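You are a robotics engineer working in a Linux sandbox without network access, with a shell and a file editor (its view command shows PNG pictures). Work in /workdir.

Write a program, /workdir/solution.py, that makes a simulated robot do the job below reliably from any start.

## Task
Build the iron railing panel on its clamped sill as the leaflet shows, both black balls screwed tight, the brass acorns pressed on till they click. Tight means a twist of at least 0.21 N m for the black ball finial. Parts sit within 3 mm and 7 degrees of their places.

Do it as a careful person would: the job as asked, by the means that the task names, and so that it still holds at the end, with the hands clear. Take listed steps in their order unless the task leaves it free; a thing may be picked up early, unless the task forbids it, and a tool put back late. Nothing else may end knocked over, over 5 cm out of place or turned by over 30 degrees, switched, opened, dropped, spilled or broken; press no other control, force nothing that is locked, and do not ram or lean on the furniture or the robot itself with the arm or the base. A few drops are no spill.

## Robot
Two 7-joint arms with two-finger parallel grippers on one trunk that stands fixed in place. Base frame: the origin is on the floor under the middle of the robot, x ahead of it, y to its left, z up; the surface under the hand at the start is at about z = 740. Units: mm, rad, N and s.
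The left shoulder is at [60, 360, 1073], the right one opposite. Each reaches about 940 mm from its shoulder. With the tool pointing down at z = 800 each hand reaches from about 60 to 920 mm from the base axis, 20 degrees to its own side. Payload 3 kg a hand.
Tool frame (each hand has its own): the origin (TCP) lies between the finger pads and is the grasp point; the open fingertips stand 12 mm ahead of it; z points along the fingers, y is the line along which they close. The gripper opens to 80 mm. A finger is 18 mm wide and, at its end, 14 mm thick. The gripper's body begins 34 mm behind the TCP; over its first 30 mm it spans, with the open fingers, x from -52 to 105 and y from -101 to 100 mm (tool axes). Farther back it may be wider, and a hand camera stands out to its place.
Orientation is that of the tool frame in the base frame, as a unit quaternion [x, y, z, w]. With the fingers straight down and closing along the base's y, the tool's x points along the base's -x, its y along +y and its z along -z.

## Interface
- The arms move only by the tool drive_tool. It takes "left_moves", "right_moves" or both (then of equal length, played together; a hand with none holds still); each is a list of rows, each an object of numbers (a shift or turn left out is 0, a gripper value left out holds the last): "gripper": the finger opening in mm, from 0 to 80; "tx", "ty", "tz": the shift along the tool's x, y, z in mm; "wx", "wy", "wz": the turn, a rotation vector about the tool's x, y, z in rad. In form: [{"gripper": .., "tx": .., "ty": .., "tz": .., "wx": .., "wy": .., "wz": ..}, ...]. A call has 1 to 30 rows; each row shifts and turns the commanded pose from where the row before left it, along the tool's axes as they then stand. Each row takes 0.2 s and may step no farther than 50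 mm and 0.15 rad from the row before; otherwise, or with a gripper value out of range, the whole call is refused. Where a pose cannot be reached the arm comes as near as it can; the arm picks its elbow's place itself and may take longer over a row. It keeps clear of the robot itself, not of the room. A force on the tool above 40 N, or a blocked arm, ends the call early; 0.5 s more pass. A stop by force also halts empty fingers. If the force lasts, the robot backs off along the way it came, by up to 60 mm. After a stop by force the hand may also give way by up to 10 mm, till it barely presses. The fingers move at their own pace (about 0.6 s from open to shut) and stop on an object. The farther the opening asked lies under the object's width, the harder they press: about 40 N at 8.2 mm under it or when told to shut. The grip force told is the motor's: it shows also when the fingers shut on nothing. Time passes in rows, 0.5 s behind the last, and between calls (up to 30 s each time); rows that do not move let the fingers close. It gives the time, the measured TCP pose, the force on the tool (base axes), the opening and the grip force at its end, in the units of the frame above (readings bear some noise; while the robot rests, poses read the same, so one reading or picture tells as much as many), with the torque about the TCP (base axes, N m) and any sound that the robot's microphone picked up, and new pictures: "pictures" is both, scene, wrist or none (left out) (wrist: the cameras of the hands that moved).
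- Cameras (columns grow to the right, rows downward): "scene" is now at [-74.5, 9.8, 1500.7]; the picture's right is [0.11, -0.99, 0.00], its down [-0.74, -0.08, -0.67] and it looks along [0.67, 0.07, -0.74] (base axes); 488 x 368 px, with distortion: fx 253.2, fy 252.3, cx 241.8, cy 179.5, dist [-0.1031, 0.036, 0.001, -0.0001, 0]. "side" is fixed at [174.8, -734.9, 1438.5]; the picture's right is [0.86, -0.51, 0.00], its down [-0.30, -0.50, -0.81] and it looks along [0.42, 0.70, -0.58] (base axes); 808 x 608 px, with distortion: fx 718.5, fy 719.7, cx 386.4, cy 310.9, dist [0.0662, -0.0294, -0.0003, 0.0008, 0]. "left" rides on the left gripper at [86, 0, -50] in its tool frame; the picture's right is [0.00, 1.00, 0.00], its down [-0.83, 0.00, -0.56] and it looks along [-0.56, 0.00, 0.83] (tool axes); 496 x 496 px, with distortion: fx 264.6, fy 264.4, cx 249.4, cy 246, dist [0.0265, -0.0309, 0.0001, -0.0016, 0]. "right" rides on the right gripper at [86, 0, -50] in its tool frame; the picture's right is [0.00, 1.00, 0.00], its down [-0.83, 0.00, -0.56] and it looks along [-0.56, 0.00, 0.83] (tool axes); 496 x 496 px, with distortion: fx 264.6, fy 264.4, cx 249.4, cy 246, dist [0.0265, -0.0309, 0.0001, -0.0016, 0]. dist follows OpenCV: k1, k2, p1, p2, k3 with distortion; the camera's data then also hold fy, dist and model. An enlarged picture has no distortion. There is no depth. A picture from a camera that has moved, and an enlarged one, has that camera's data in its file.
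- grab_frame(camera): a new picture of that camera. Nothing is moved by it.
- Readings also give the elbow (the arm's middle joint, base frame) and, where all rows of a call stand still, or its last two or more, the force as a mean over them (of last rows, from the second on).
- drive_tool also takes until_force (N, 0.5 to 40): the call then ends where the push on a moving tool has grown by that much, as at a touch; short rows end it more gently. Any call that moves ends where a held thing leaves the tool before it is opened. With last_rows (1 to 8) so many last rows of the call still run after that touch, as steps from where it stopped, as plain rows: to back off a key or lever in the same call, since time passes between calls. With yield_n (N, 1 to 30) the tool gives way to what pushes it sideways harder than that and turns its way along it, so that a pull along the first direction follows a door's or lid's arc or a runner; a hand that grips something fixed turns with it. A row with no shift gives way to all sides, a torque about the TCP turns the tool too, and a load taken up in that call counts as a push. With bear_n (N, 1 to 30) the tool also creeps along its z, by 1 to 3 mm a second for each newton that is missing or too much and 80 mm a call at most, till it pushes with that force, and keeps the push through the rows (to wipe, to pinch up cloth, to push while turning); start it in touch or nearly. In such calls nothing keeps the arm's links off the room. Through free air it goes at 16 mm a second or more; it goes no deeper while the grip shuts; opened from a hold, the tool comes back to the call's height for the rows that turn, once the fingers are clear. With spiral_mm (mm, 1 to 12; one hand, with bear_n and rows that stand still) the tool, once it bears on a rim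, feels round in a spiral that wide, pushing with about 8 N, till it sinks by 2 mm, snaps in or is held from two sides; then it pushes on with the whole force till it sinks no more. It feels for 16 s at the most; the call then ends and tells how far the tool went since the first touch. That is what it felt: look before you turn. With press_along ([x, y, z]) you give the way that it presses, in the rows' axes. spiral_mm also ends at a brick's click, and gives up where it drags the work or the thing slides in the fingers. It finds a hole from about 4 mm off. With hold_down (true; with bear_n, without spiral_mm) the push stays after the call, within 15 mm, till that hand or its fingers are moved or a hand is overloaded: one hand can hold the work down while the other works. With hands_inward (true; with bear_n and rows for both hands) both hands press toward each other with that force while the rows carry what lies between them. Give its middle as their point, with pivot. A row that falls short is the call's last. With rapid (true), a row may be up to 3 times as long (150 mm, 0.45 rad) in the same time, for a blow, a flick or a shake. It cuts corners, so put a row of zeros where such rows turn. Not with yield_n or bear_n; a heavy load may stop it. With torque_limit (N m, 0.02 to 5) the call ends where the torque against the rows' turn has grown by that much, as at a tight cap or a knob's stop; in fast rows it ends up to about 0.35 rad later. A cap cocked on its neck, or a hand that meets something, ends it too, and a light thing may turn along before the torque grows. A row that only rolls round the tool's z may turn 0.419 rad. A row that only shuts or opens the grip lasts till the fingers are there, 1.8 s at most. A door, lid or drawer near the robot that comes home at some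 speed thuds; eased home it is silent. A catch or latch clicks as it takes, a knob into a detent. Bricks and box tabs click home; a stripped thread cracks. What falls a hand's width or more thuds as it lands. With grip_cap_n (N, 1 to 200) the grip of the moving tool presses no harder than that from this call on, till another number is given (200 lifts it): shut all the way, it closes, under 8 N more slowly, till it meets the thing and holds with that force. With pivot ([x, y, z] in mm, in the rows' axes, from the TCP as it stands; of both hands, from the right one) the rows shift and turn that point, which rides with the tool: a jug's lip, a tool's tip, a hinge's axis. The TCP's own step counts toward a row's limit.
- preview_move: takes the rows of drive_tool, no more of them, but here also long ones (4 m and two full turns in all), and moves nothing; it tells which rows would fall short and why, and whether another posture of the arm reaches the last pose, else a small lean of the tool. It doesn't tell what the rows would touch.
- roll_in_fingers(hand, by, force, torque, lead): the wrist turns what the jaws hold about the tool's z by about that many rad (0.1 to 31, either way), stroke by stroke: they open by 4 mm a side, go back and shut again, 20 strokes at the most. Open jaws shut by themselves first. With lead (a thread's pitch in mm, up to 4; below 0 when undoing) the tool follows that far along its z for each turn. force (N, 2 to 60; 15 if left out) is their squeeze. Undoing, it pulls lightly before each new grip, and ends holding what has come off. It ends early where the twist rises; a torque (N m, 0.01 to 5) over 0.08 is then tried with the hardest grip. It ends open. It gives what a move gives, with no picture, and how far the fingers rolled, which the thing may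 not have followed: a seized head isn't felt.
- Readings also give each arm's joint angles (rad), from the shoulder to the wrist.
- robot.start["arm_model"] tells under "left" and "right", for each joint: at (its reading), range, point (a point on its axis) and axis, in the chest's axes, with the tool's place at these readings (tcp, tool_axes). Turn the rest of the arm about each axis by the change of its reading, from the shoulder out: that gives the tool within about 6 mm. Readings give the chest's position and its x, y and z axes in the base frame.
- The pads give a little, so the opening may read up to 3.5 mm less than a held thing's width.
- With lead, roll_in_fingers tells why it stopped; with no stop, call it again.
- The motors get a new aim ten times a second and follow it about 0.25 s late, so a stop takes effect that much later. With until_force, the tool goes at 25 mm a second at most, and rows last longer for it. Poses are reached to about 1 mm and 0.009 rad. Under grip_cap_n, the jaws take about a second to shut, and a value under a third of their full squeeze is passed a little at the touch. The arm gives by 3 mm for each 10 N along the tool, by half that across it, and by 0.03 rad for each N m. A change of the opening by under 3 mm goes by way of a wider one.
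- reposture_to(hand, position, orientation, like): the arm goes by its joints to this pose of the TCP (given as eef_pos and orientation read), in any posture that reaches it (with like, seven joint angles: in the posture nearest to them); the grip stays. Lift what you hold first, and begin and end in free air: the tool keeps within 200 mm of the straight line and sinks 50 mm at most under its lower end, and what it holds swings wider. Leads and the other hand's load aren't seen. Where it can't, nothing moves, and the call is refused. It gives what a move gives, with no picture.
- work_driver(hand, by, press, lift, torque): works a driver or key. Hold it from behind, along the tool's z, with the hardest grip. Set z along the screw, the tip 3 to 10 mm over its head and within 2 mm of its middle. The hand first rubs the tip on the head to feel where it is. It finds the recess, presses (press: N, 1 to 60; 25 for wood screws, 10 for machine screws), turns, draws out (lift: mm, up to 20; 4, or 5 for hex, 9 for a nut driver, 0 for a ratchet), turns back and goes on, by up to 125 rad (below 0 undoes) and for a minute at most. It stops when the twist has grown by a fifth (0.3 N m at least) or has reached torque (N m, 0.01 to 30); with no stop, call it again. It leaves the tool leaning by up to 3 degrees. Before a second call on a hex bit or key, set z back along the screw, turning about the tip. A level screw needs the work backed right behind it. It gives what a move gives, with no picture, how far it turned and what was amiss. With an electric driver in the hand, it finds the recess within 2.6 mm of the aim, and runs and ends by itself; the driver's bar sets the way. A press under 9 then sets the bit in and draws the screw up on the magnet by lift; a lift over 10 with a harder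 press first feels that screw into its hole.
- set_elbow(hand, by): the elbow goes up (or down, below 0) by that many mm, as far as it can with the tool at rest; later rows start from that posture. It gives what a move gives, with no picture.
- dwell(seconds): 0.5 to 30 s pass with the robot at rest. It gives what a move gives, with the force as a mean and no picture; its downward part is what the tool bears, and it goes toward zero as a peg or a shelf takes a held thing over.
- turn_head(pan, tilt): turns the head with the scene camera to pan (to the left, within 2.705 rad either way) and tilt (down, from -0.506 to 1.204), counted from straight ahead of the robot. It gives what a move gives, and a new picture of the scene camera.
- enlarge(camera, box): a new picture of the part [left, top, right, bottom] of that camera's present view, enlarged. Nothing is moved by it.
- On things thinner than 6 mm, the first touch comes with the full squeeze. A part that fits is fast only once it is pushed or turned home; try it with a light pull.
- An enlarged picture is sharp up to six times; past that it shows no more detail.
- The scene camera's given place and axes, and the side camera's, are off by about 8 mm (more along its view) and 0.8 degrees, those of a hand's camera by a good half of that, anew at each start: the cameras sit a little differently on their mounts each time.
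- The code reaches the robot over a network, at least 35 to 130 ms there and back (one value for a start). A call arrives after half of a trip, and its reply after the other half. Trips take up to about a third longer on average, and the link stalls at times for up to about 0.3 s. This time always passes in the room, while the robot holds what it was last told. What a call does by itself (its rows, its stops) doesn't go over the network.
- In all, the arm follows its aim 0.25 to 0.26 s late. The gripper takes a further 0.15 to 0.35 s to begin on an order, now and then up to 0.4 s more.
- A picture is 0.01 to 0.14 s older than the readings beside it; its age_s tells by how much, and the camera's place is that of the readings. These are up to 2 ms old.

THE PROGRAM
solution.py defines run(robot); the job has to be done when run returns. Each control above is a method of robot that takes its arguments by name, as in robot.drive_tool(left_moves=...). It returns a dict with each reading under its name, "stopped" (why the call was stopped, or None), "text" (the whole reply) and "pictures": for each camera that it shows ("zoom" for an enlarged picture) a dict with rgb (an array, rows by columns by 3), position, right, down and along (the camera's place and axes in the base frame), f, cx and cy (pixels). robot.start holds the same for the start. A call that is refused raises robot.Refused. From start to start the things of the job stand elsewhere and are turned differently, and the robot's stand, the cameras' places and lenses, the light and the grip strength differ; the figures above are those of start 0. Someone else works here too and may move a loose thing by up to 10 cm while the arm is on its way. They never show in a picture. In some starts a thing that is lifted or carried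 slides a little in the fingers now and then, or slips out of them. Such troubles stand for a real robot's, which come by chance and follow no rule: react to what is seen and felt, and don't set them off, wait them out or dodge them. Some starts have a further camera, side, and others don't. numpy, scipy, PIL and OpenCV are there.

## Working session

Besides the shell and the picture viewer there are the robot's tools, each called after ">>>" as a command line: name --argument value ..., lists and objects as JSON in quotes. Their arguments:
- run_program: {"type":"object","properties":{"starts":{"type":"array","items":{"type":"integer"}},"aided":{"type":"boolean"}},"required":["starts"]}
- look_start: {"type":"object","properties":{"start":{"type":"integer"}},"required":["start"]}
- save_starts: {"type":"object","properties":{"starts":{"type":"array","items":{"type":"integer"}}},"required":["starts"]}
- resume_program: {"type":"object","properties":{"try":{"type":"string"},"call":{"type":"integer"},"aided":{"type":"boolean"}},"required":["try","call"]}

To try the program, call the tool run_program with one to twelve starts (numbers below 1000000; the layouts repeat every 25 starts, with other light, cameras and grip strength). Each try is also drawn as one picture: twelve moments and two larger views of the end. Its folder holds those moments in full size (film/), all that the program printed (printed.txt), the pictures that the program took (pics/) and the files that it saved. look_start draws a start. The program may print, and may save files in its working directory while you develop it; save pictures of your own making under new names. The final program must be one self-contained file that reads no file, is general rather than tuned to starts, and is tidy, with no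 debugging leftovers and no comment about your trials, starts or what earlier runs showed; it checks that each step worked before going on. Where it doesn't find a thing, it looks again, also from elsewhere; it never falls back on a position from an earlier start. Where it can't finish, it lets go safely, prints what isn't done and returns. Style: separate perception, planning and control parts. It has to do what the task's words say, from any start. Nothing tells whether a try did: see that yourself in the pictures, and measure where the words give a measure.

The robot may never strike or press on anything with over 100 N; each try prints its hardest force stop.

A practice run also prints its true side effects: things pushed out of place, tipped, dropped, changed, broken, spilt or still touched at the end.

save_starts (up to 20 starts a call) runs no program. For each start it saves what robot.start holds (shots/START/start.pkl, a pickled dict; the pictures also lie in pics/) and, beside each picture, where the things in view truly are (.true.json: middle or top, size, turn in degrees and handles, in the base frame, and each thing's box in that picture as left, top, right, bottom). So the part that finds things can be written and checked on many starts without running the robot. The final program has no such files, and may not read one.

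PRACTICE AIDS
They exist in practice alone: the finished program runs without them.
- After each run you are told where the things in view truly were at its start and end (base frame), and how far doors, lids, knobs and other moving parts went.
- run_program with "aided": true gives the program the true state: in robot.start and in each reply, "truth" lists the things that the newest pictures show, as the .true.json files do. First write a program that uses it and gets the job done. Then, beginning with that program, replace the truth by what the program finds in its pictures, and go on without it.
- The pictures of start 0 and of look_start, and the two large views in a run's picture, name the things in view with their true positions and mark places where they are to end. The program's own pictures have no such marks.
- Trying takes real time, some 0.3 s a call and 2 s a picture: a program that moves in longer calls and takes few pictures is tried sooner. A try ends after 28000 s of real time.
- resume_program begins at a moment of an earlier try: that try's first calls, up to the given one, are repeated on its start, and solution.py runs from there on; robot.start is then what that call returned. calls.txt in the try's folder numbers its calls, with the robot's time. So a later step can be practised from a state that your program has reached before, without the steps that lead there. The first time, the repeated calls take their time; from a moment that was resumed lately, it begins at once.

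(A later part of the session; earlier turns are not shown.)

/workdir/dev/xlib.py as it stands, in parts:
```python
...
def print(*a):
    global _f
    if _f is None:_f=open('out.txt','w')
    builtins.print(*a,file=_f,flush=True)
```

View /workdir/runs/049_start251/film.png

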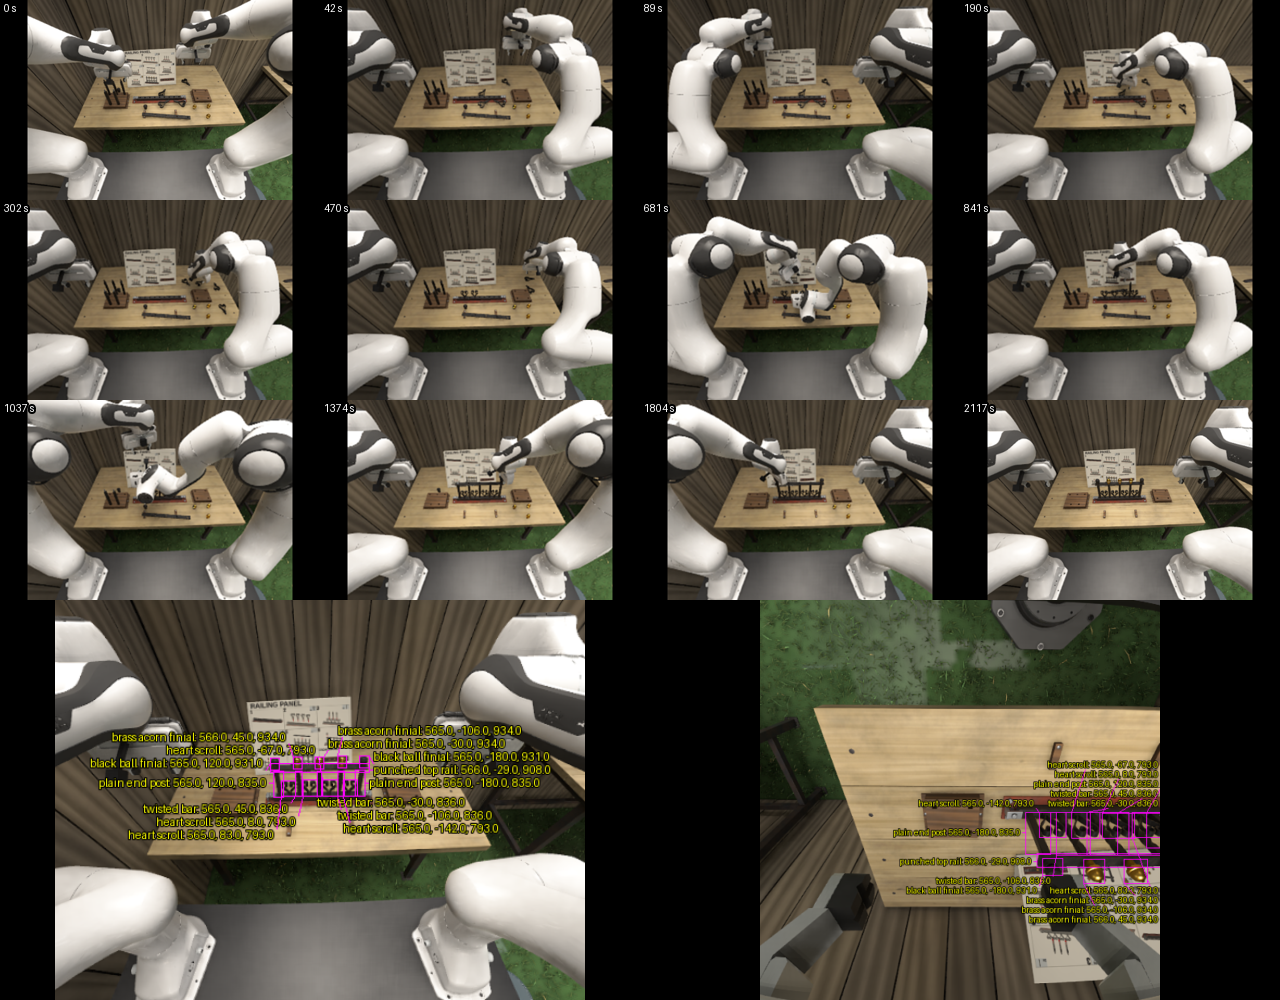

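View /workdir/runs/049_start262/film.png

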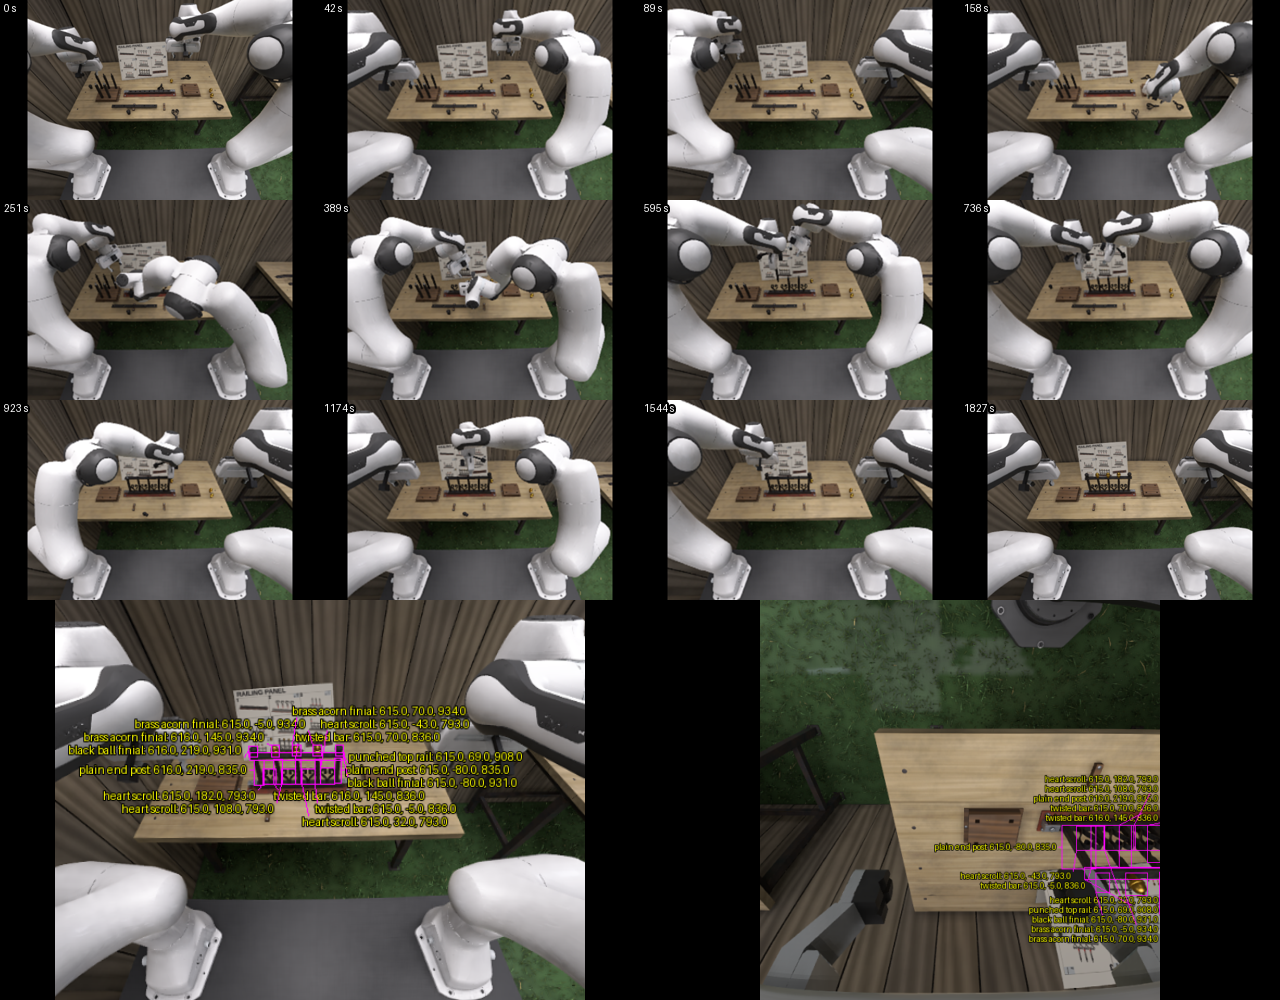

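>>> run_program --starts '[277,280,281,286,289,291,292,293,296,297,298,299]'

```text
start 277: the program ran to its end; ended at 1822 s after 1002 calls; force stops 0; side effects: none; picture: runs/050_start277/film.png
truly, at the start (base frame, mm): twisted bar middle [555.0, 365.0, 835.0], turned -90.0 degrees; twisted bar middle [555.0, 305.0, 835.0], turned -90.0 degrees; twisted bar middle [555.0, 245.0, 835.0], turned -90.0 degrees; plain end post middle [455.0, 335.0, 834.0], turned -90.0 degrees; plain end post middle [455.0, 275.0, 834.0], turned -90.0 degrees; heart scroll middle [471.0, -42.0, 753.0], turned -150.0 degrees; heart scroll middle [320.0, -437.0, 748.0], turned 14.0 degrees; heart scroll middle [406.0, -374.0, 748.0], turned -2.0 degrees; heart scroll middle [658.0, -86.0, 748.0], turned -3.0 degrees; punched top rail middle [355.0, -27.0, 756.0], turned -94.0 degrees; black ball finial middle [575.0, 125.0, 759.0], turned -102.0 degrees; black ball finial middle [672.0, 244.0, 759.0], turned -176.0 degrees; brass acorn finial middle [477.0, -250.0, 761.0], turned 172.0 degrees; brass acorn finial middle [605.0, -234.0, 761.0], turned 132.0 degrees; brass acorn finial middle [777.0, -278.0, 761.0], turned 38.0 degrees; leaflet middle [830.0, -8.0, 873.0], turned -94.0 degrees
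truly, at the end (base frame, mm): twisted bar middle [515.0, 45.0, 836.0], turned -90.0 degrees; twisted bar middle [515.0, -30.0, 836.0], turned -91.0 degrees; twisted bar middle [515.0, -105.0, 836.0], turned -91.0 degrees; plain end post middle [515.0, 120.0, 835.0], turned -90.0 degrees; plain end post middle [515.0, -180.0, 835.0], turned -91.0 degrees; heart scroll middle [515.0, 8.0, 793.0], turned -90.0 degrees; heart scroll middle [515.0, -68.0, 793.0], turned -90.0 degrees; heart scroll middle [515.0, -142.0, 793.0], turned -90.0 degrees; heart scroll middle [515.0, 83.0, 793.0], turned 90.0 degrees; punched top rail middle [516.0, -30.0, 908.0], turned -90.0 degrees; black ball finial middle [516.0, -180.0, 931.0], turned -86.0 degrees; black ball finial middle [515.0, 120.0, 931.0], turned -177.0 degrees; brass acorn finial middle [515.0, -105.0, 934.0], turned 149.0 degrees; brass acorn finial middle [515.0, -30.0, 934.0], turned 20.0 degrees; brass acorn finial middle [515.0, 45.0, 934.0], turned 38.0 degrees
Setback: the bar did not go into its hole.
The panel is built.

start 280: the program ran to its end; ended at 2290 s after 1257 calls; force stops 0; side effects: none; picture: runs/050_start280/film.png
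truly, at the start (base frame, mm): twisted bar middle [455.0, 315.0, 835.0], turned -90.0 degrees; twisted bar middle [455.0, 255.0, 835.0], turned -90.0 degrees; twisted bar middle [455.0, 195.0, 835.0], turned -90.0 degrees; plain end post middle [355.0, 285.0, 834.0], turned -90.0 degrees; plain end post middle [355.0, 225.0, 834.0], turned -90.0 degrees; heart scroll middle [493.0, -136.0, 748.0], turned -178.0 degrees; heart scroll middle [285.0, -520.0, 748.0], turned -62.0 degrees; heart scroll middle [222.0, -274.0, 748.0], turned 162.0 degrees; heart scroll middle [484.0, -235.0, 748.0], turned -13.0 degrees; punched top rail middle [327.0, -84.0, 750.0], turned -85.0 degrees; black ball finial middle [365.0, 372.0, 759.0], turned -96.0 degrees; black ball finial middle [550.0, 156.0, 759.0], turned 65.0 degrees; brass acorn finial middle [387.0, -300.0, 761.0], turned 70.0 degrees; brass acorn finial middle [540.0, -424.0, 761.0], turned -175.0 degrees; brass acorn finial middle [396.0, -542.0, 761.0], turned -165.0 degrees; leaflet middle [697.0, -151.0, 873.0], turned -106.0 degrees
truly, at the end (base frame, mm): twisted bar middle [415.0, -5.0, 836.0], turned -91.0 degrees; twisted bar middle [415.0, -80.0, 836.0], turned -90.0 degrees; twisted bar middle [415.0, -155.0, 836.0], turned -90.0 degrees; plain end post middle [415.0, 69.0, 835.0], turned -90.0 degrees; plain end post middle [415.0, -230.0, 835.0], turned 90.0 degrees; heart scroll middle [415.0, -43.0, 793.0], turned 90.0 degrees; heart scroll middle [415.0, -117.0, 793.0], turned -90.0 degrees; heart scroll middle [415.0, 32.0, 793.0], turned 90.0 degrees; heart scroll middle [415.0, -192.0, 793.0], turned 90.0 degrees; punched top rail middle [415.0, -81.0, 908.0], turned -90.0 degrees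; black ball finial middle [415.0, 69.0, 931.0], turned -136.0 degrees; black ball finial middle [415.0, -230.0, 931.0], turned 5.0 degrees; brass acorn finial middle [415.0, -155.0, 934.0], turned 103.0 degrees; brass acorn finial middle [415.0, -5.0, 934.0], turned 28.0 degrees; brass acorn finial middle [415.0, -80.0, 934.0], turned -100.0 degrees
Setback: the fingertips did not come down on the rail.
Setback: the scroll has slipped in the left hand.
Setback: the scroll has slipped in the right hand.
Setback: the scroll has slipped in the right hand.
Setback: no free way for the right arm.
Setback: no free way for the right arm.
Setback: the scroll cannot be put in as it is held.
Setback: the rail has slipped in the left hand.
Setback: the acorn has slipped in the left hand.
Setback: no free way for the left arm.
The panel is built.

start 281: the program ran to its end; ended at 1660 s after 871 calls; force stops 0; side effects: none; picture: runs/050_start281/film.png
truly, at the start (base frame, mm): twisted bar middle [605.0, 415.0, 835.0], turned -90.0 degrees; twisted bar middle [605.0, 355.0, 835.0], turned -90.0 degrees; twisted bar middle [605.0, 295.0, 835.0], turned -90.0 degrees; plain end post middle [505.0, 385.0, 834.0], turned -90.0 degrees; plain end post middle [505.0, 325.0, 834.0], turned -90.0 degrees; heart scroll middle [499.0, -10.0, 748.0], turned -8.0 degrees; heart scroll middle [472.0, -214.0, 748.0], turned -100.0 degrees; heart scroll middle [480.0, -388.0, 748.0], turned 138.0 degrees; heart scroll middle [459.0, -482.0, 748.0], turned 53.0 degrees; punched top rail middle [425.0, 20.0, 756.0], turned -90.0 degrees; black ball finial middle [621.0, 115.0, 759.0], turned 129.0 degrees; black ball finial middle [474.0, 140.0, 759.0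], turned 175.0 degrees; brass acorn finial middle [365.0, 68.0, 761.0], turned 8.0 degrees; brass acorn finial middle [514.0, -74.0, 761.0], turned -119.0 degrees; brass acorn finial middle [371.0, -84.0, 761.0], turned 123.0 degrees; leaflet middle [842.0, -79.0, 873.0], turned -83.0 degrees
truly, at the end (base frame, mm): twisted bar middle [565.0, 95.0, 836.0], turned -90.0 degrees; twisted bar middle [565.0, 19.0, 836.0], turned -91.0 degrees; twisted bar middle [565.0, -55.0, 836.0], turned -90.0 degrees; plain end post middle [565.0, 170.0, 835.0], turned -90.0 degrees; plain end post middle [565.0, -130.0, 835.0], turned -91.0 degrees; heart scroll middle [565.0, 133.0, 793.0], turned 90.0 degrees; heart scroll middle [565.0, -93.0, 793.0], turned -90.0 degrees; heart scroll middle [565.0, -17.0, 793.0], turned 90.0 degrees; heart scroll middle [565.0, 58.0, 793.0], turned 90.0 degrees; punched top rail middle [565.0, 20.0, 908.0], turned -90.0 degrees; black ball finial middle [565.0, 170.0, 931.0], turned 139.0 degrees; black ball finial middle [565.0, -130.0, 931.0], turned 138.0 degrees; brass acorn finial middle [565.0, 95.0, 934.0], turned 9.0 degrees; brass acorn finial middle [565.0, -54.0, 934.0], turned 129.0 degrees; brass acorn finial middle [565.0, 19.0, 934.0], turned 100.0 degrees
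The panel is built.

start 286: the program ran to its end; ended at 1666 s after 873 calls; force stops 0; side effects: none; picture: runs/050_start286/film.png
truly, at the start (base frame, mm): twisted bar middle [605.0, 415.0, 835.0], turned -90.0 degrees; twisted bar middle [605.0, 355.0, 835.0], turned -90.0 degrees; twisted bar middle [605.0, 295.0, 835.0], turned -90.0 degrees; plain end post middle [505.0, 385.0, 834.0], turned -90.0 degrees; plain end post middle [505.0, 325.0, 834.0], turned -90.0 degrees; heart scroll middle [490.0, -464.0, 748.0], turned -160.0 degrees; heart scroll middle [696.0, -121.0, 748.0], turned -78.0 degrees; heart scroll middle [702.0, -230.0, 748.0], turned 67.0 degrees; heart scroll middle [468.0, -276.0, 748.0], turned -167.0 degrees; punched top rail middle [468.0, 27.0, 744.0], turned -90.0 degrees; black ball finial middle [394.0, 76.0, 759.0], turned 141.0 degrees; black ball finial middle [646.0, 117.0, 759.0], turned 69.0 degrees; brass acorn finial middle [713.0, -13.0, 761.0], turned -51.0 degrees; brass acorn finial middle [396.0, -185.0, 761.0], turned 65.0 degrees; brass acorn finial middle [573.0, -473.0, 761.0], turned 37.0 degrees; leaflet middle [876.0, 105.0, 873.0], turned -83.0 degrees
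truly, at the end (base frame, mm): twisted bar middle [565.0, 95.0, 836.0], turned -90.0 degrees; twisted bar middle [565.0, 20.0, 836.0], turned -90.0 degrees; twisted bar middle [565.0, -55.0, 836.0], turned -90.0 degrees; plain end post middle [565.0, 170.0, 835.0], turned -90.0 degrees; plain end post middle [565.0, -130.0, 835.0], turned -91.0 degrees; heart scroll middle [565.0, -18.0, 793.0], turned 90.0 degrees; heart scroll middle [565.0, -93.0, 793.0], turned -90.0 degrees; heart scroll middle [565.0, 133.0, 793.0], turned 90.0 degrees; heart scroll middle [565.0, 57.0, 793.0], turned -90.0 degrees; punched top rail middle [565.0, 20.0, 908.0], turned -90.0 degrees; black ball finial middle [565.0, -130.0, 931.0], turned 92.0 degrees; black ball finial middle [565.0, 170.0, 931.0], turned 92.0 degrees; brass acorn finial middle [565.0, -55.0, 934.0], turned 151.0 degrees; brass acorn finial middle [565.0, 20.0, 934.0], turned 43.0 degrees; brass acorn finial middle [565.0, 95.0, 934.0], turned 38.0 degrees
The panel is built.

start 289: the program ran to its end; ended at 1702 s after 899 calls; force stops 0; side effects: none; picture: runs/050_start289/film.png
truly, at the start (base frame, mm): twisted bar middle [655.0, 415.0, 835.0], turned -90.0 degrees; twisted bar middle [655.0, 355.0, 835.0], turned -90.0 degrees; twisted bar middle [655.0, 295.0, 835.0], turned -90.0 degrees; plain end post middle [555.0, 385.0, 834.0], turned -90.0 degrees; plain end post middle [555.0, 325.0, 834.0], turned -90.0 degrees; heart scroll middle [741.0, 35.0, 748.0], turned -64.0 degrees; heart scroll middle [676.0, -150.0, 748.0], turned 176.0 degrees; heart scroll middle [520.0, -258.0, 748.0], turned 173.0 degrees; heart scroll middle [568.0, -96.0, 752.0], turned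 -163.0 degrees; punched top rail middle [446.0, 53.0, 752.0], turned -97.0 degrees; black ball finial middle [576.0, 484.0, 759.0], turned 53.0 degrees; black ball finial middle [639.0, 474.0, 759.0], turned 104.0 degrees; brass acorn finial middle [757.0, -247.0, 761.0], turned 111.0 degrees; brass acorn finial middle [533.0, -443.0, 761.0], turned -102.0 degrees; brass acorn finial middle [590.0, -199.0, 761.0], turned -147.0 degrees; leaflet middle [937.0, -2.0, 873.0], turned -83.0 degrees
truly, at the end (base frame, mm): twisted bar middle [615.0, 95.0, 836.0], turned -90.0 degrees; twisted bar middle [615.0, 20.0, 836.0], turned -90.0 degrees; twisted bar middle [615.0, -55.0, 836.0], turned -90.0 degrees; plain end post middle [615.0, 169.0, 835.0], turned -90.0 degrees; plain end post middle [615.0, -130.0, 835.0], turned -90.0 degrees; heart scroll middle [615.0, -18.0, 793.0], turned 90.0 degrees; heart scroll middle [615.0, 57.0, 793.0], turned 90.0 degrees; heart scroll middle [615.0, -93.0, 793.0], turned 90.0 degrees; heart scroll middle [615.0, 133.0, 793.0], turned 90.0 degrees; punched top rail middle [615.0, 19.0, 908.0], turned -90.0 degrees; black ball finial middle [615.0, 169.0, 931.0], turned 48.0 degrees; black ball finial middle [615.0, -130.0, 931.0], turned 48.0 degrees; brass acorn finial middle [615.0, 20.0, 934.0], turned 89.0 degrees; brass acorn finial middle [615.0, 95.0, 934.0], turned -102.0 degrees; brass acorn finial middle [615.0, -55.0, 934.0], turned -170.0 degrees
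Setback: the scroll is no longer where it was.
The panel is built.

start 291: the program ran to its end; ended at 1844 s after 989 calls; force stops 0; side effects: none; picture: runs/050_start291/film.png
truly, at the start (base frame, mm): twisted bar middle [655.0, 415.0, 835.0], turned -90.0 degrees; twisted bar middle [655.0, 355.0, 835.0], turned -90.0 degrees; twisted bar middle [655.0, 295.0, 835.0], turned -90.0 degrees; plain end post middle [555.0, 385.0, 834.0], turned -90.0 degrees; plain end post middle [555.0, 325.0, 834.0], turned -90.0 degrees; heart scroll middle [536.0, -67.0, 753.0], turned 115.0 degrees; heart scroll middle [594.0, -485.0, 748.0], turned -17.0 degrees; heart scroll middle [772.0, -233.0, 748.0], turned 142.0 degrees; heart scroll middle [485.0, -390.0, 748.0], turned -73.0 degrees; punched top rail middle [474.0, 20.0, 756.0], turned -91.0 degrees; black ball finial middle [548.0, 92.0, 759.0], turned -72.0 degrees; black ball finial middle [674.0, 208.0, 759.0], turned 61.0 degrees; brass acorn finial middle [723.0, 89.0, 761.0], turned -132.0 degrees; brass acorn finial middle [526.0, -116.0, 761.0], turned -141.0 degrees; brass acorn finial middle [542.0, -205.0, 761.0], turned -29.0 degrees; leaflet middle [877.0, 63.0, 873.0], turned -91.0 degrees
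truly, at the end (base frame, mm): twisted bar middle [615.0, -55.0, 836.0], turned -91.0 degrees; twisted bar middle [615.0, 94.0, 836.0], turned -90.0 degrees; twisted bar middle [615.0, 20.0, 836.0], turned -91.0 degrees; plain end post middle [615.0, -130.0, 835.0], turned 179.0 degrees; plain end post middle [615.0, 170.0, 835.0], turned -90.0 degrees; heart scroll middle [615.0, -92.0, 793.0], turned -90.0 degrees; heart scroll middle [615.0, 132.0, 793.0], turned 90.0 degrees; heart scroll middle [615.0, 57.0, 793.0], turned 90.0 degrees; heart scroll middle [615.0, -18.0, 793.0], turned 90.0 degrees; punched top rail middle [616.0, 20.0, 908.0], turned -90.0 degrees; black ball finial middle [615.0, -130.0, 931.0], turned -88.0 degrees; black ball finial middle [615.0, 170.0, 931.0], turned 47.0 degrees; brass acorn finial middle [615.0, 20.0, 934.0], turned -154.0 degrees; brass acorn finial middle [615.0, -55.0, 934.0], turned -164.0 degrees; brass acorn finial middle [615.0, 94.0, 934.0], turned -27.0 degrees
Setback: the post has slipped in the left hand.
The panel is built.

start 292: the program ran to its end; ended at 2030 s after 1078 calls; force stops 0; side effects: none; picture: runs/050_start292/film.png
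truly, at the start (base frame, mm): twisted bar middle [505.0, 465.0, 835.0], turned -90.0 degrees; twisted bar middle [505.0, 405.0, 835.0], turned -90.0 degrees; twisted bar middle [505.0, 345.0, 835.0], turned -90.0 degrees; plain end post middle [405.0, 435.0, 834.0], turned -90.0 degrees; plain end post middle [405.0, 375.0, 834.0], turned -90.0 degrees; heart scroll middle [378.0, -14.0, 748.0], turned -170.0 degrees; heart scroll middle [373.0, -277.0, 748.0], turned 37.0 degrees; heart scroll middle [534.0, 131.0, 750.0], turned -54.0 degrees; heart scroll middle [335.0, -401.0, 748.0], turned -150.0 degrees; punched top rail middle [302.0, 62.0, 756.0], turned -88.0 degrees; black ball finial middle [447.0, 588.0, 759.0], turned 71.0 degrees; black ball finial middle [618.0, 218.0, 759.0], turned 148.0 degrees; brass acorn finial middle [652.0, -196.0, 761.0], turned -175.0 degrees; brass acorn finial middle [279.0, -193.0, 761.0], turned 102.0 degrees; brass acorn finial middle [386.0, -181.0, 761.0], turned 97.0 degrees; leaflet middle [776.0, 68.0, 873.0], turned -95.0 degrees
truly, at the end (base frame, mm): twisted bar middle [466.0, 145.0, 836.0], turned -90.0 degrees; twisted bar middle [465.0, 69.0, 836.0], turned -90.0 degrees; twisted bar middle [465.0, -5.0, 836.0], turned -90.0 degrees; plain end post middle [466.0, -80.0, 835.0], turned 90.0 degrees; plain end post middle [466.0, 220.0, 835.0], turned -90.0 degrees; heart scroll middle [465.0, -43.0, 793.0], turned -90.0 degrees; heart scroll middle [465.0, 32.0, 793.0], turned -90.0 degrees; heart scroll middle [465.0, 108.0, 793.0], turned -90.0 degrees; heart scroll middle [465.0, 182.0, 793.0], turned -90.0 degrees; punched top rail middle [466.0, 70.0, 908.0], turned -90.0 degrees; black ball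 finial middle [466.0, 219.0, 931.0], turned 49.0 degrees; black ball finial middle [466.0, -80.0, 931.0], turned 90.0 degrees; brass acorn finial middle [466.0, 145.0, 934.0], turned 30.0 degrees; brass acorn finial middle [465.0, 69.0, 934.0], turned 79.0 degrees; brass acorn finial middle [465.0, -5.0, 934.0], turned 120.0 degrees
Setback: the scroll is no longer where it was.
Setback: the post has slipped in the left hand.
Setback: the rail has slipped in the right hand.
The panel is built.

start 293: the program ran to its end; ended at 1660 s after 895 calls; force stops 0; side effects: none; picture: runs/050_start293/film.png
truly, at the start (base frame, mm): twisted bar middle [605.0, 515.0, 835.0], turned -90.0 degrees; twisted bar middle [605.0, 455.0, 835.0], turned -90.0 degrees; twisted bar middle [605.0, 395.0, 835.0], turned -90.0 degrees; plain end post middle [505.0, 485.0, 834.0], turned -90.0 degrees; plain end post middle [505.0, 425.0, 834.0], turned -90.0 degrees; heart scroll middle [666.0, 1.0, 748.0], turned 16.0 degrees; heart scroll middle [732.0, -175.0, 748.0], turned -53.0 degrees; heart scroll middle [709.0, -362.0, 748.0], turned -53.0 degrees; heart scroll middle [485.0, -335.0, 748.0], turned 56.0 degrees; punched top rail middle [476.0, 162.0, 744.0], turned -85.0 degrees; black ball finial middle [634.0, 207.0, 759.0], turned 137.0 degrees; black ball finial middle [705.0, 434.0, 759.0], turned -152.0 degrees; brass acorn finial middle [387.0, -365.0, 761.0], turned 133.0 degrees; brass acorn finial middle [413.0, 93.0, 761.0], turned -171.0 degrees; brass acorn finial middle [475.0, -197.0, 761.0], turned -66.0 degrees
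truly, at the end (base frame, mm): twisted bar middle [565.0, 195.0, 836.0], turned -90.0 degrees; twisted bar middle [565.0, 120.0, 836.0], turned -91.0 degrees; twisted bar middle [565.0, 45.0, 836.0], turned -90.0 degrees; plain end post middle [566.0, 270.0, 835.0], turned -91.0 degrees; plain end post middle [566.0, -30.0, 835.0], turned -92.0 degrees; heart scroll middle [565.0, 8.0, 793.0], turned -90.0 degrees; heart scroll middle [565.0, 233.0, 793.0], turned 90.0 degrees; heart scroll middle [565.0, 83.0, 793.0], turned 90.0 degrees; heart scroll middle [565.0, 158.0, 793.0], turned 90.0 degrees; punched top rail middle [566.0, 120.0, 908.0], turned -90.0 degrees; black ball finial middle [566.0, -30.0, 931.0], turned 93.0 degrees; black ball finial middle [566.0, 270.0, 931.0], turned -134.0 degrees; brass acorn finial middle [565.0, 194.0, 934.0], turned 133.0 degrees; brass acorn finial middle [566.0, 45.0, 934.0], turned 166.0 degrees; brass acorn finial middle [565.0, 120.0, 934.0], turned -89.0 degrees
Setback: the rail has slipped in the left hand.
Setback: the ball has slipped in the left hand.
The panel is built.

start 296: the program ran to its end; ended at 1933 s after 1004 calls; force stops 0; side effects: none; picture: runs/050_start296/film.png
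truly, at the start (base frame, mm): twisted bar middle [555.0, 465.0, 835.0], turned -90.0 degrees; twisted bar middle [555.0, 405.0, 835.0], turned -90.0 degrees; twisted bar middle [555.0, 345.0, 835.0], turned -90.0 degrees; plain end post middle [455.0, 435.0, 834.0], turned -90.0 degrees; plain end post middle [455.0, 375.0, 834.0], turned -90.0 degrees; heart scroll middle [570.0, 81.0, 750.0], turned 176.0 degrees; heart scroll middle [371.0, -228.0, 748.0], turned -23.0 degrees; heart scroll middle [555.0, -89.0, 755.0], turned 23.0 degrees; heart scroll middle [455.0, -26.0, 750.0], turned 4.0 degrees; punched top rail middle [386.0, 39.0, 756.0], turned -88.0 degrees; black ball finial middle [333.0, 296.0, 759.0], turned -125.0 degrees; black ball finial middle [432.0, 563.0, 759.0], turned 147.0 degrees; brass acorn finial middle [385.0, -398.0, 761.0], turned -123.0 degrees; brass acorn finial middle [337.0, -86.0, 761.0], turned 83.0 degrees; brass acorn finial middle [454.0, -168.0, 761.0], turned 163.0 degrees; leaflet middle [783.0, -23.0, 873.0], turned -103.0 degrees
truly, at the end (base frame, mm): twisted bar middle [515.0, -5.0, 836.0], turned -90.0 degrees; twisted bar middle [515.0, 145.0, 836.0], turned -90.0 degrees; twisted bar middle [515.0, 70.0, 836.0], turned -90.0 degrees; plain end post middle [515.0, 220.0, 835.0], turned -90.0 degrees; plain end post middle [515.0, -80.0, 835.0], turned -92.0 degrees; heart scroll middle [515.0, 108.0, 793.0], turned 90.0 degrees; heart scroll middle [515.0, 182.0, 793.0], turned -90.0 degrees; heart scroll middle [515.0, 33.0, 793.0], turned 90.0 degrees; heart scroll middle [515.0, -42.0, 793.0], turned 89.0 degrees; punched top rail middle [515.0, 70.0, 908.0], turned -90.0 degrees; black ball finial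 middle [515.0, -80.0, 931.0], turned -135.0 degrees; black ball finial middle [515.0, 220.0, 931.0], turned 140.0 degrees; brass acorn finial middle [515.0, 145.0, 934.0], turned -123.0 degrees; brass acorn finial middle [515.0, 70.0, 934.0], turned 59.0 degrees; brass acorn finial middle [515.0, -5.0, 934.0], turned 141.0 degrees
Setback: the scroll is no longer where it was.
Setback: the bar has slipped in the left hand.
The panel is built.

start 297: the program ran to its end; ended at 1787 s after 960 calls; force stops 0; side effects: none; picture: runs/050_start297/film.png
truly, at the start (base frame, mm): twisted bar middle [505.0, 265.0, 835.0], turned -90.0 degrees; twisted bar middle [505.0, 205.0, 835.0], turned -90.0 degrees; twisted bar middle [505.0, 145.0, 835.0], turned -90.0 degrees; plain end post middle [405.0, 235.0, 834.0], turned -90.0 degrees; plain end post middle [405.0, 175.0, 834.0], turned -90.0 degrees; heart scroll middle [534.0, -610.0, 748.0], turned -146.0 degrees; heart scroll middle [409.0, -286.0, 750.0], turned 180.0 degrees; heart scroll middle [575.0, -242.0, 748.0], turned -110.0 degrees; heart scroll middle [339.0, -592.0, 748.0], turned -128.0 degrees; punched top rail middle [298.0, -96.0, 756.0], turned -93.0 degrees; black ball finial middle [364.0, 218.0, 759.0], turned -14.0 degrees; black ball finial middle [292.0, 247.0, 759.0], turned 126.0 degrees; brass acorn finial middle [569.0, -333.0, 761.0], turned 70.0 degrees; brass acorn finial middle [366.0, -125.0, 761.0], turned -92.0 degrees; brass acorn finial middle [646.0, -424.0, 761.0], turned 55.0 degrees; leaflet middle [740.0, -61.0, 873.0], turned -90.0 degrees
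truly, at the end (base frame, mm): twisted bar middle [465.0, -55.0, 836.0], turned -90.0 degrees; twisted bar middle [465.0, -130.0, 836.0], turned -90.0 degrees; twisted bar middle [465.0, -206.0, 836.0], turned -90.0 degrees; plain end post middle [465.0, 20.0, 835.0], turned -90.0 degrees; plain end post middle [465.0, -281.0, 835.0], turned -90.0 degrees; heart scroll middle [465.0, -92.0, 793.0], turned 90.0 degrees; heart scroll middle [465.0, -168.0, 793.0], turned 90.0 degrees; heart scroll middle [465.0, -242.0, 793.0], turned 90.0 degrees; heart scroll middle [465.0, -17.0, 793.0], turned 90.0 degrees; punched top rail middle [465.0, -131.0, 908.0], turned -90.0 degrees; black ball finial middle [465.0, -281.0, 931.0], turned -41.0 degrees; black ball finial middle [465.0, 20.0, 931.0], turned -131.0 degrees; brass acorn finial middle [465.0, -130.0, 934.0], turned 48.0 degrees; brass acorn finial middle [465.0, -206.0, 934.0], turned -114.0 degrees; brass acorn finial middle [465.0, -55.0, 934.0], turned 54.0 degrees
The panel is built.

start 298: the program ran to its end; ended at 1810 s after 923 calls; force stops 1, the hardest at 40 N; side effects: none; picture: runs/050_start298/film.png
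truly, at the start (base frame, mm): twisted bar middle [605.0, 415.0, 835.0], turned -90.0 degrees; twisted bar middle [605.0, 355.0, 835.0], turned -90.0 degrees; twisted bar middle [605.0, 295.0, 835.0], turned -90.0 degrees; plain end post middle [505.0, 385.0, 834.0], turned -90.0 degrees; plain end post middle [505.0, 325.0, 834.0], turned -90.0 degrees; heart scroll middle [458.0, -231.0, 748.0], turned -63.0 degrees; heart scroll middle [517.0, -430.0, 752.0], turned 140.0 degrees; heart scroll middle [791.0, -201.0, 748.0], turned 143.0 degrees; heart scroll middle [510.0, -501.0, 748.0], turned -9.0 degrees; punched top rail middle [469.0, 19.0, 744.0], turned -90.0 degrees; black ball finial middle [691.0, 300.0, 759.0], turned 83.0 degrees; black ball finial middle [657.0, 75.0, 759.0], turned 128.0 degrees; brass acorn finial middle [369.0, -363.0, 761.0], turned 81.0 degrees; brass acorn finial middle [716.0, -331.0, 761.0], turned 105.0 degrees; brass acorn finial middle [466.0, -337.0, 761.0], turned -146.0 degrees; leaflet middle [869.0, 90.0, 873.0], turned -98.0 degrees
truly, at the end (base frame, mm): twisted bar middle [565.0, -55.0, 836.0], turned -90.0 degrees; twisted bar middle [566.0, 94.0, 836.0], turned -90.0 degrees; twisted bar middle [565.0, 20.0, 836.0], turned -90.0 degrees; plain end post middle [565.0, 170.0, 835.0], turned -90.0 degrees; plain end post middle [566.0, -130.0, 835.0], turned -90.0 degrees; heart scroll middle [565.0, 132.0, 793.0], turned 90.0 degrees; heart scroll middle [565.0, -18.0, 793.0], turned -90.0 degrees; heart scroll middle [565.0, 57.0, 793.0], turned 90.0 degrees; heart scroll middle [565.0, -92.0, 793.0], turned -90.0 degrees; punched top rail middle [566.0, 19.0, 908.0], turned -90.0 degrees; black ball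 finial middle [566.0, -130.0, 931.0], turned 47.0 degrees; black ball finial middle [566.0, 170.0, 931.0], turned 140.0 degrees; brass acorn finial middle [566.0, 94.0, 934.0], turned 81.0 degrees; brass acorn finial middle [565.0, 20.0, 934.0], turned -53.0 degrees; brass acorn finial middle [565.0, -55.0, 934.0], turned 56.0 degrees
Setback: the scroll is no longer where it was.
The panel is built.

start 299: the program ran to its end; ended at 1578 s after 824 calls; force stops 0; side effects: none; picture: runs/050_start299/film.png
truly, at the start (base frame, mm): twisted bar middle [555.0, 315.0, 835.0], turned -90.0 degrees; twisted bar middle [555.0, 255.0, 835.0], turned -90.0 degrees; twisted bar middle [555.0, 195.0, 835.0], turned -90.0 degrees; plain end post middle [455.0, 285.0, 834.0], turned -90.0 degrees; plain end post middle [455.0, 225.0, 834.0], turned -90.0 degrees; heart scroll middle [313.0, -196.0, 748.0], turned -176.0 degrees; heart scroll middle [649.0, -108.0, 748.0], turned -171.0 degrees; heart scroll middle [385.0, -594.0, 748.0], turned 152.0 degrees; heart scroll middle [372.0, -395.0, 748.0], turned 13.0 degrees; punched top rail middle [382.0, -115.0, 756.0], turned -93.0 degrees; black ball finial middle [302.0, -26.0, 759.0], turned -88.0 degrees; black ball finial middle [655.0, 124.0, 759.0], turned -67.0 degrees; brass acorn finial middle [455.0, -274.0, 761.0], turned -148.0 degrees; brass acorn finial middle [492.0, -560.0, 761.0], turned -170.0 degrees; brass acorn finial middle [601.0, -248.0, 761.0], turned -81.0 degrees; leaflet middle [828.0, -170.0, 873.0], turned -93.0 degrees
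truly, at the end (base frame, mm): twisted bar middle [515.0, -5.0, 836.0], turned -90.0 degrees; twisted bar middle [515.0, -80.0, 836.0], turned -90.0 degrees; twisted bar middle [515.0, -155.0, 836.0], turned -90.0 degrees; plain end post middle [516.0, 70.0, 835.0], turned -90.0 degrees; plain end post middle [516.0, -230.0, 835.0], turned -90.0 degrees; heart scroll middle [515.0, -192.0, 793.0], turned -90.0 degrees; heart scroll middle [515.0, -118.0, 793.0], turned -90.0 degrees; heart scroll middle [515.0, 32.0, 793.0], turned 90.0 degrees; heart scroll middle [515.0, -43.0, 793.0], turned -90.0 degrees; punched top rail middle [516.0, -81.0, 908.0], turned -90.0 degrees; black ball finial middle [516.0, 70.0, 931.0], turned -89.0 degrees; black ball finial middle [516.0, -230.0, 931.0], turned -87.0 degrees; brass acorn finial middle [515.0, -156.0, 934.0], turned -171.0 degrees; brass acorn finial middle [515.0, -5.0, 934.0], turned -171.0 degrees; brass acorn finial middle [515.0, -80.0, 934.0], turned 166.0 degrees
The panel is built.
```

```bash
cd /workdir; cmp solution.py /tmp/final_049.py && echo same; ls runs/050_start298; cat runs/050_start298/printed.txt; awk '{print NF}' runs/050_start298/calls.txt | sort | uniq -c; grep -in "stop\|force" runs/050_start298/calls.txt | head; for d in runs/049_* runs/050_*; do echo -n "$(basename $d):$(grep -c slipped $d/printed.txt)/$(grep -c Setback $d/printed.txt) "; done; echo; cat runs/049_*/printed.txt runs/050_*/printed.txt | sed 's/left\|right/X/' | sort | uniq -c | sort -rn
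```

```text
same
calls.txt
film
film.png
pics
printed.txt
solution.py
Setback: the scroll is no longer where it was.
The panel is built.
    918 4
049_start250:0/0 049_start251:3/3 049_start253:0/0 049_start254:0/0 049_start258:0/0 049_start259:3/4 049_start260:2/2 049_start262:3/3 049_start263:0/0 049_start265:0/0 049_start269:0/1 049_start270:0/0 050_start277:0/1 050_start280:5/10 050_start281:0/0 050_start286:0/0 050_start289:0/1 050_start291:1/1 050_start292:2/3 050_start293:2/2 050_start296:1/2 050_start297:0/0 050_start298:0/1 050_start299:0/0 
     24 The panel is built.
      7 Setback: the scroll has slipped in the X hand.
      4 Setback: the scroll is no longer where it was.
      4 Setback: the ball has slipped in the X hand.
      3 Setback: the scroll cannot be put in as it is held.
      3 Setback: the rail has slipped in the X hand.
      3 Setback: the bar has slipped in the X hand.
      3 Setback: the acorn has slipped in the X hand.
      3 Setback: no free way for the X arm.
      2 Setback: the post has slipped in the X hand.
      1 Setback: the fingertips did not come down on the rail.
      1 Setback: the bar did not go into its hole.
```

View /workdir/runs/050_start298/film.png

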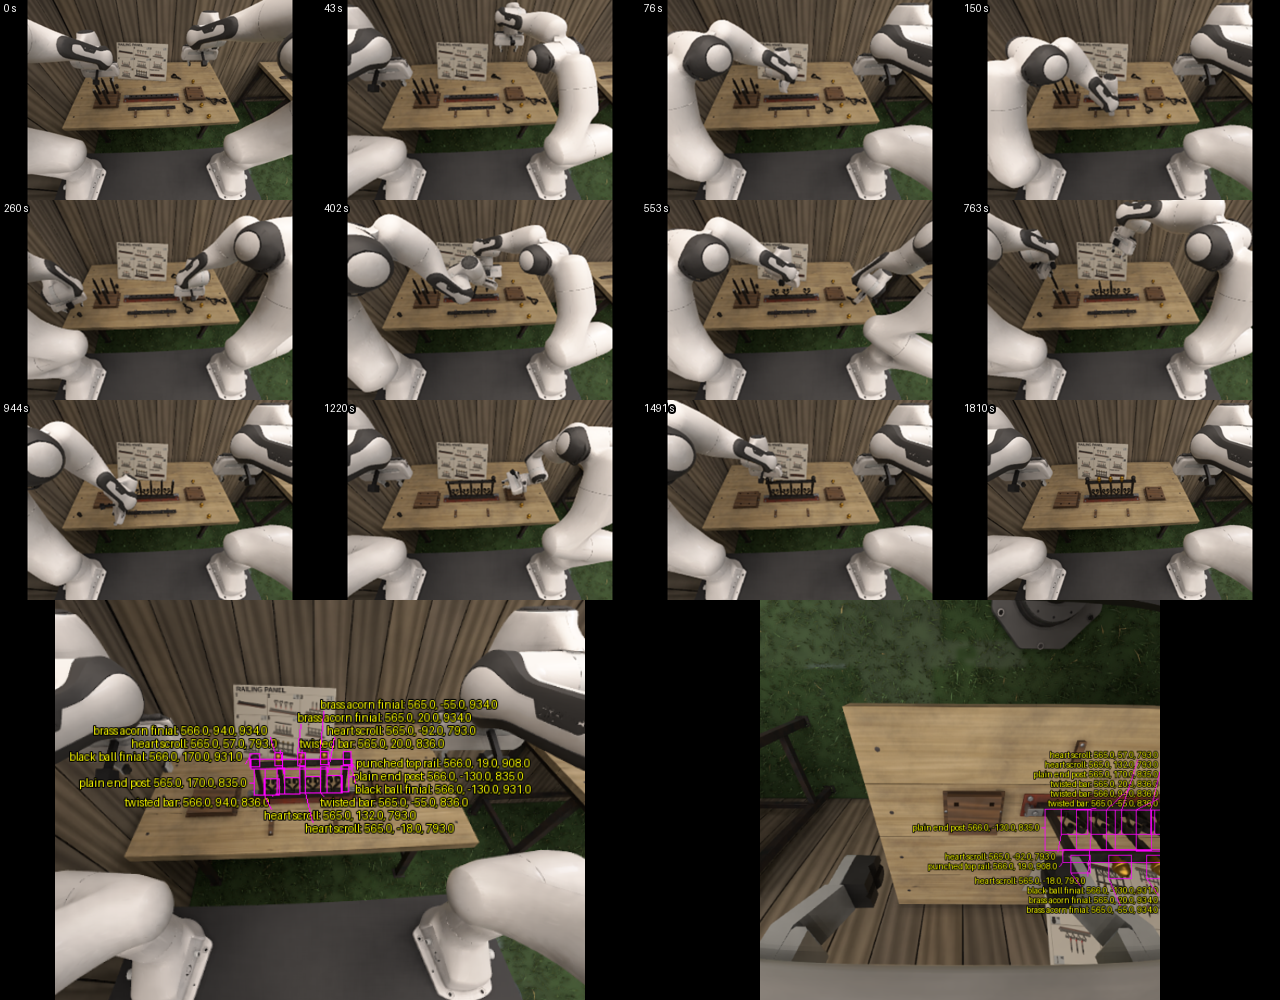

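```bash
cd /workdir; for s in 298 281; do echo == $s; awk '{d=$2-p;p=$2; if($4=="roll_in_fingers") printf "%s:%s(%.1f) ", $1,$2,d}' runs/050_start$s/calls.txt; echo; done; python3 - <<'E'
import ast,re
s=open('/workdir/solution.py').read();t=ast.parse(s)
print([ast.unparse(n) for n in t.body if isinstance(n,(ast.Import,ast.ImportFrom))])
print('file/truth use:',re.findall(r'\bopen\(|truth|pickle|imread|imwrite|time\.sleep',s))
print('prints:',[l.strip() for l in s.splitlines() if 'print(' in l])
print('comments:',[l.strip() for l in s.splitlines() if l.strip().startswith('#') and '====' not in l])
E
cmp solution.py runs/050_start298/solution.py && echo "delivered file = tested file"; sed -n 1,17p solution.py
```

```text
== 298
620:1092.0(64.1) 624:1157.6(61.9) 628:1194.7(33.6) 629:1201.4(6.7) 717:1387.4(63.3) 721:1453.0(61.5) 725:1491.1(34.1) 726:1497.8(6.7) 
== 281
598:1000.1(65.6) 602:1067.5(63.4) 606:1097.0(25.5) 607:1104.0(7.0) 685:1277.2(64.6) 689:1343.9(63.0) 693:1383.1(35.2) 694:1390.1(7.0) 
['import itertools', 'from dataclasses import dataclass, field', 'import cv2', 'import numpy as np', 'from scipy.optimize import least_squares', 'from scipy.spatial.transform import Rotation']
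file/truth use: []
prints: ['print(f"Setback: {trouble}.")', 'print("Not done: the bench could not be measured, so nothing was built.")', 'print("The panel is built.")', 'print(f"Not done: {counts} not fitted.")']
comments: ['# Geometry', "# The kit's drawings", "# The leaflet's steps: the part, the holes of the sill that it goes in or over, and its height.", "# The bench in the sill's frame: its top, the fences behind it and on its left, and a fence post.", "# The robot's own plate and the head's pole, in the base frame.", '# Perception: pictures and outlines', "# Perception: the sill and the cameras' mounts", '# Perception: what lies where on the bench', "# Planning: the arms' kinematics", '# Planning: free postures and routes', '# Planning: grasps and places to put a part', '# Where on the pads a part may be held, as (tool x, tool z, cost).', "# Control: the robot's calls and one arm's moves", '# Control: free moves of both arms', '# Control: taking the cameras to what is to be seen', "# The spots of the bench, in the sill's frame, over which wide views cover the table.", '# The job: finding the bench and the parts', "# From where each hand's camera looks at the sill, as (heading, lean, distance).", '# The job: taking, putting down and fitting a part', "# The job: the leaflet's steps"]
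delivered file = tested file
"""Builds the iron railing panel on its clamped sill.

The hand cameras are set true on the sill's holes, and every part is found by fitting its
drawing to the pictures. Each part is then taken, measured in the fingers, fitted in the
leaflet's order and checked in its place; what slips, drops or is moved is looked for again.

The file's parts are geometry, the kit's drawings, perception, planning and control,
followed by the job itself. Units are mm, rad, N and N m.
"""

import itertools
from dataclasses import dataclass, field

import cv2
import numpy as np
from scipy.optimize import least_squares
from scipy.spatial.transform import Rotation
```

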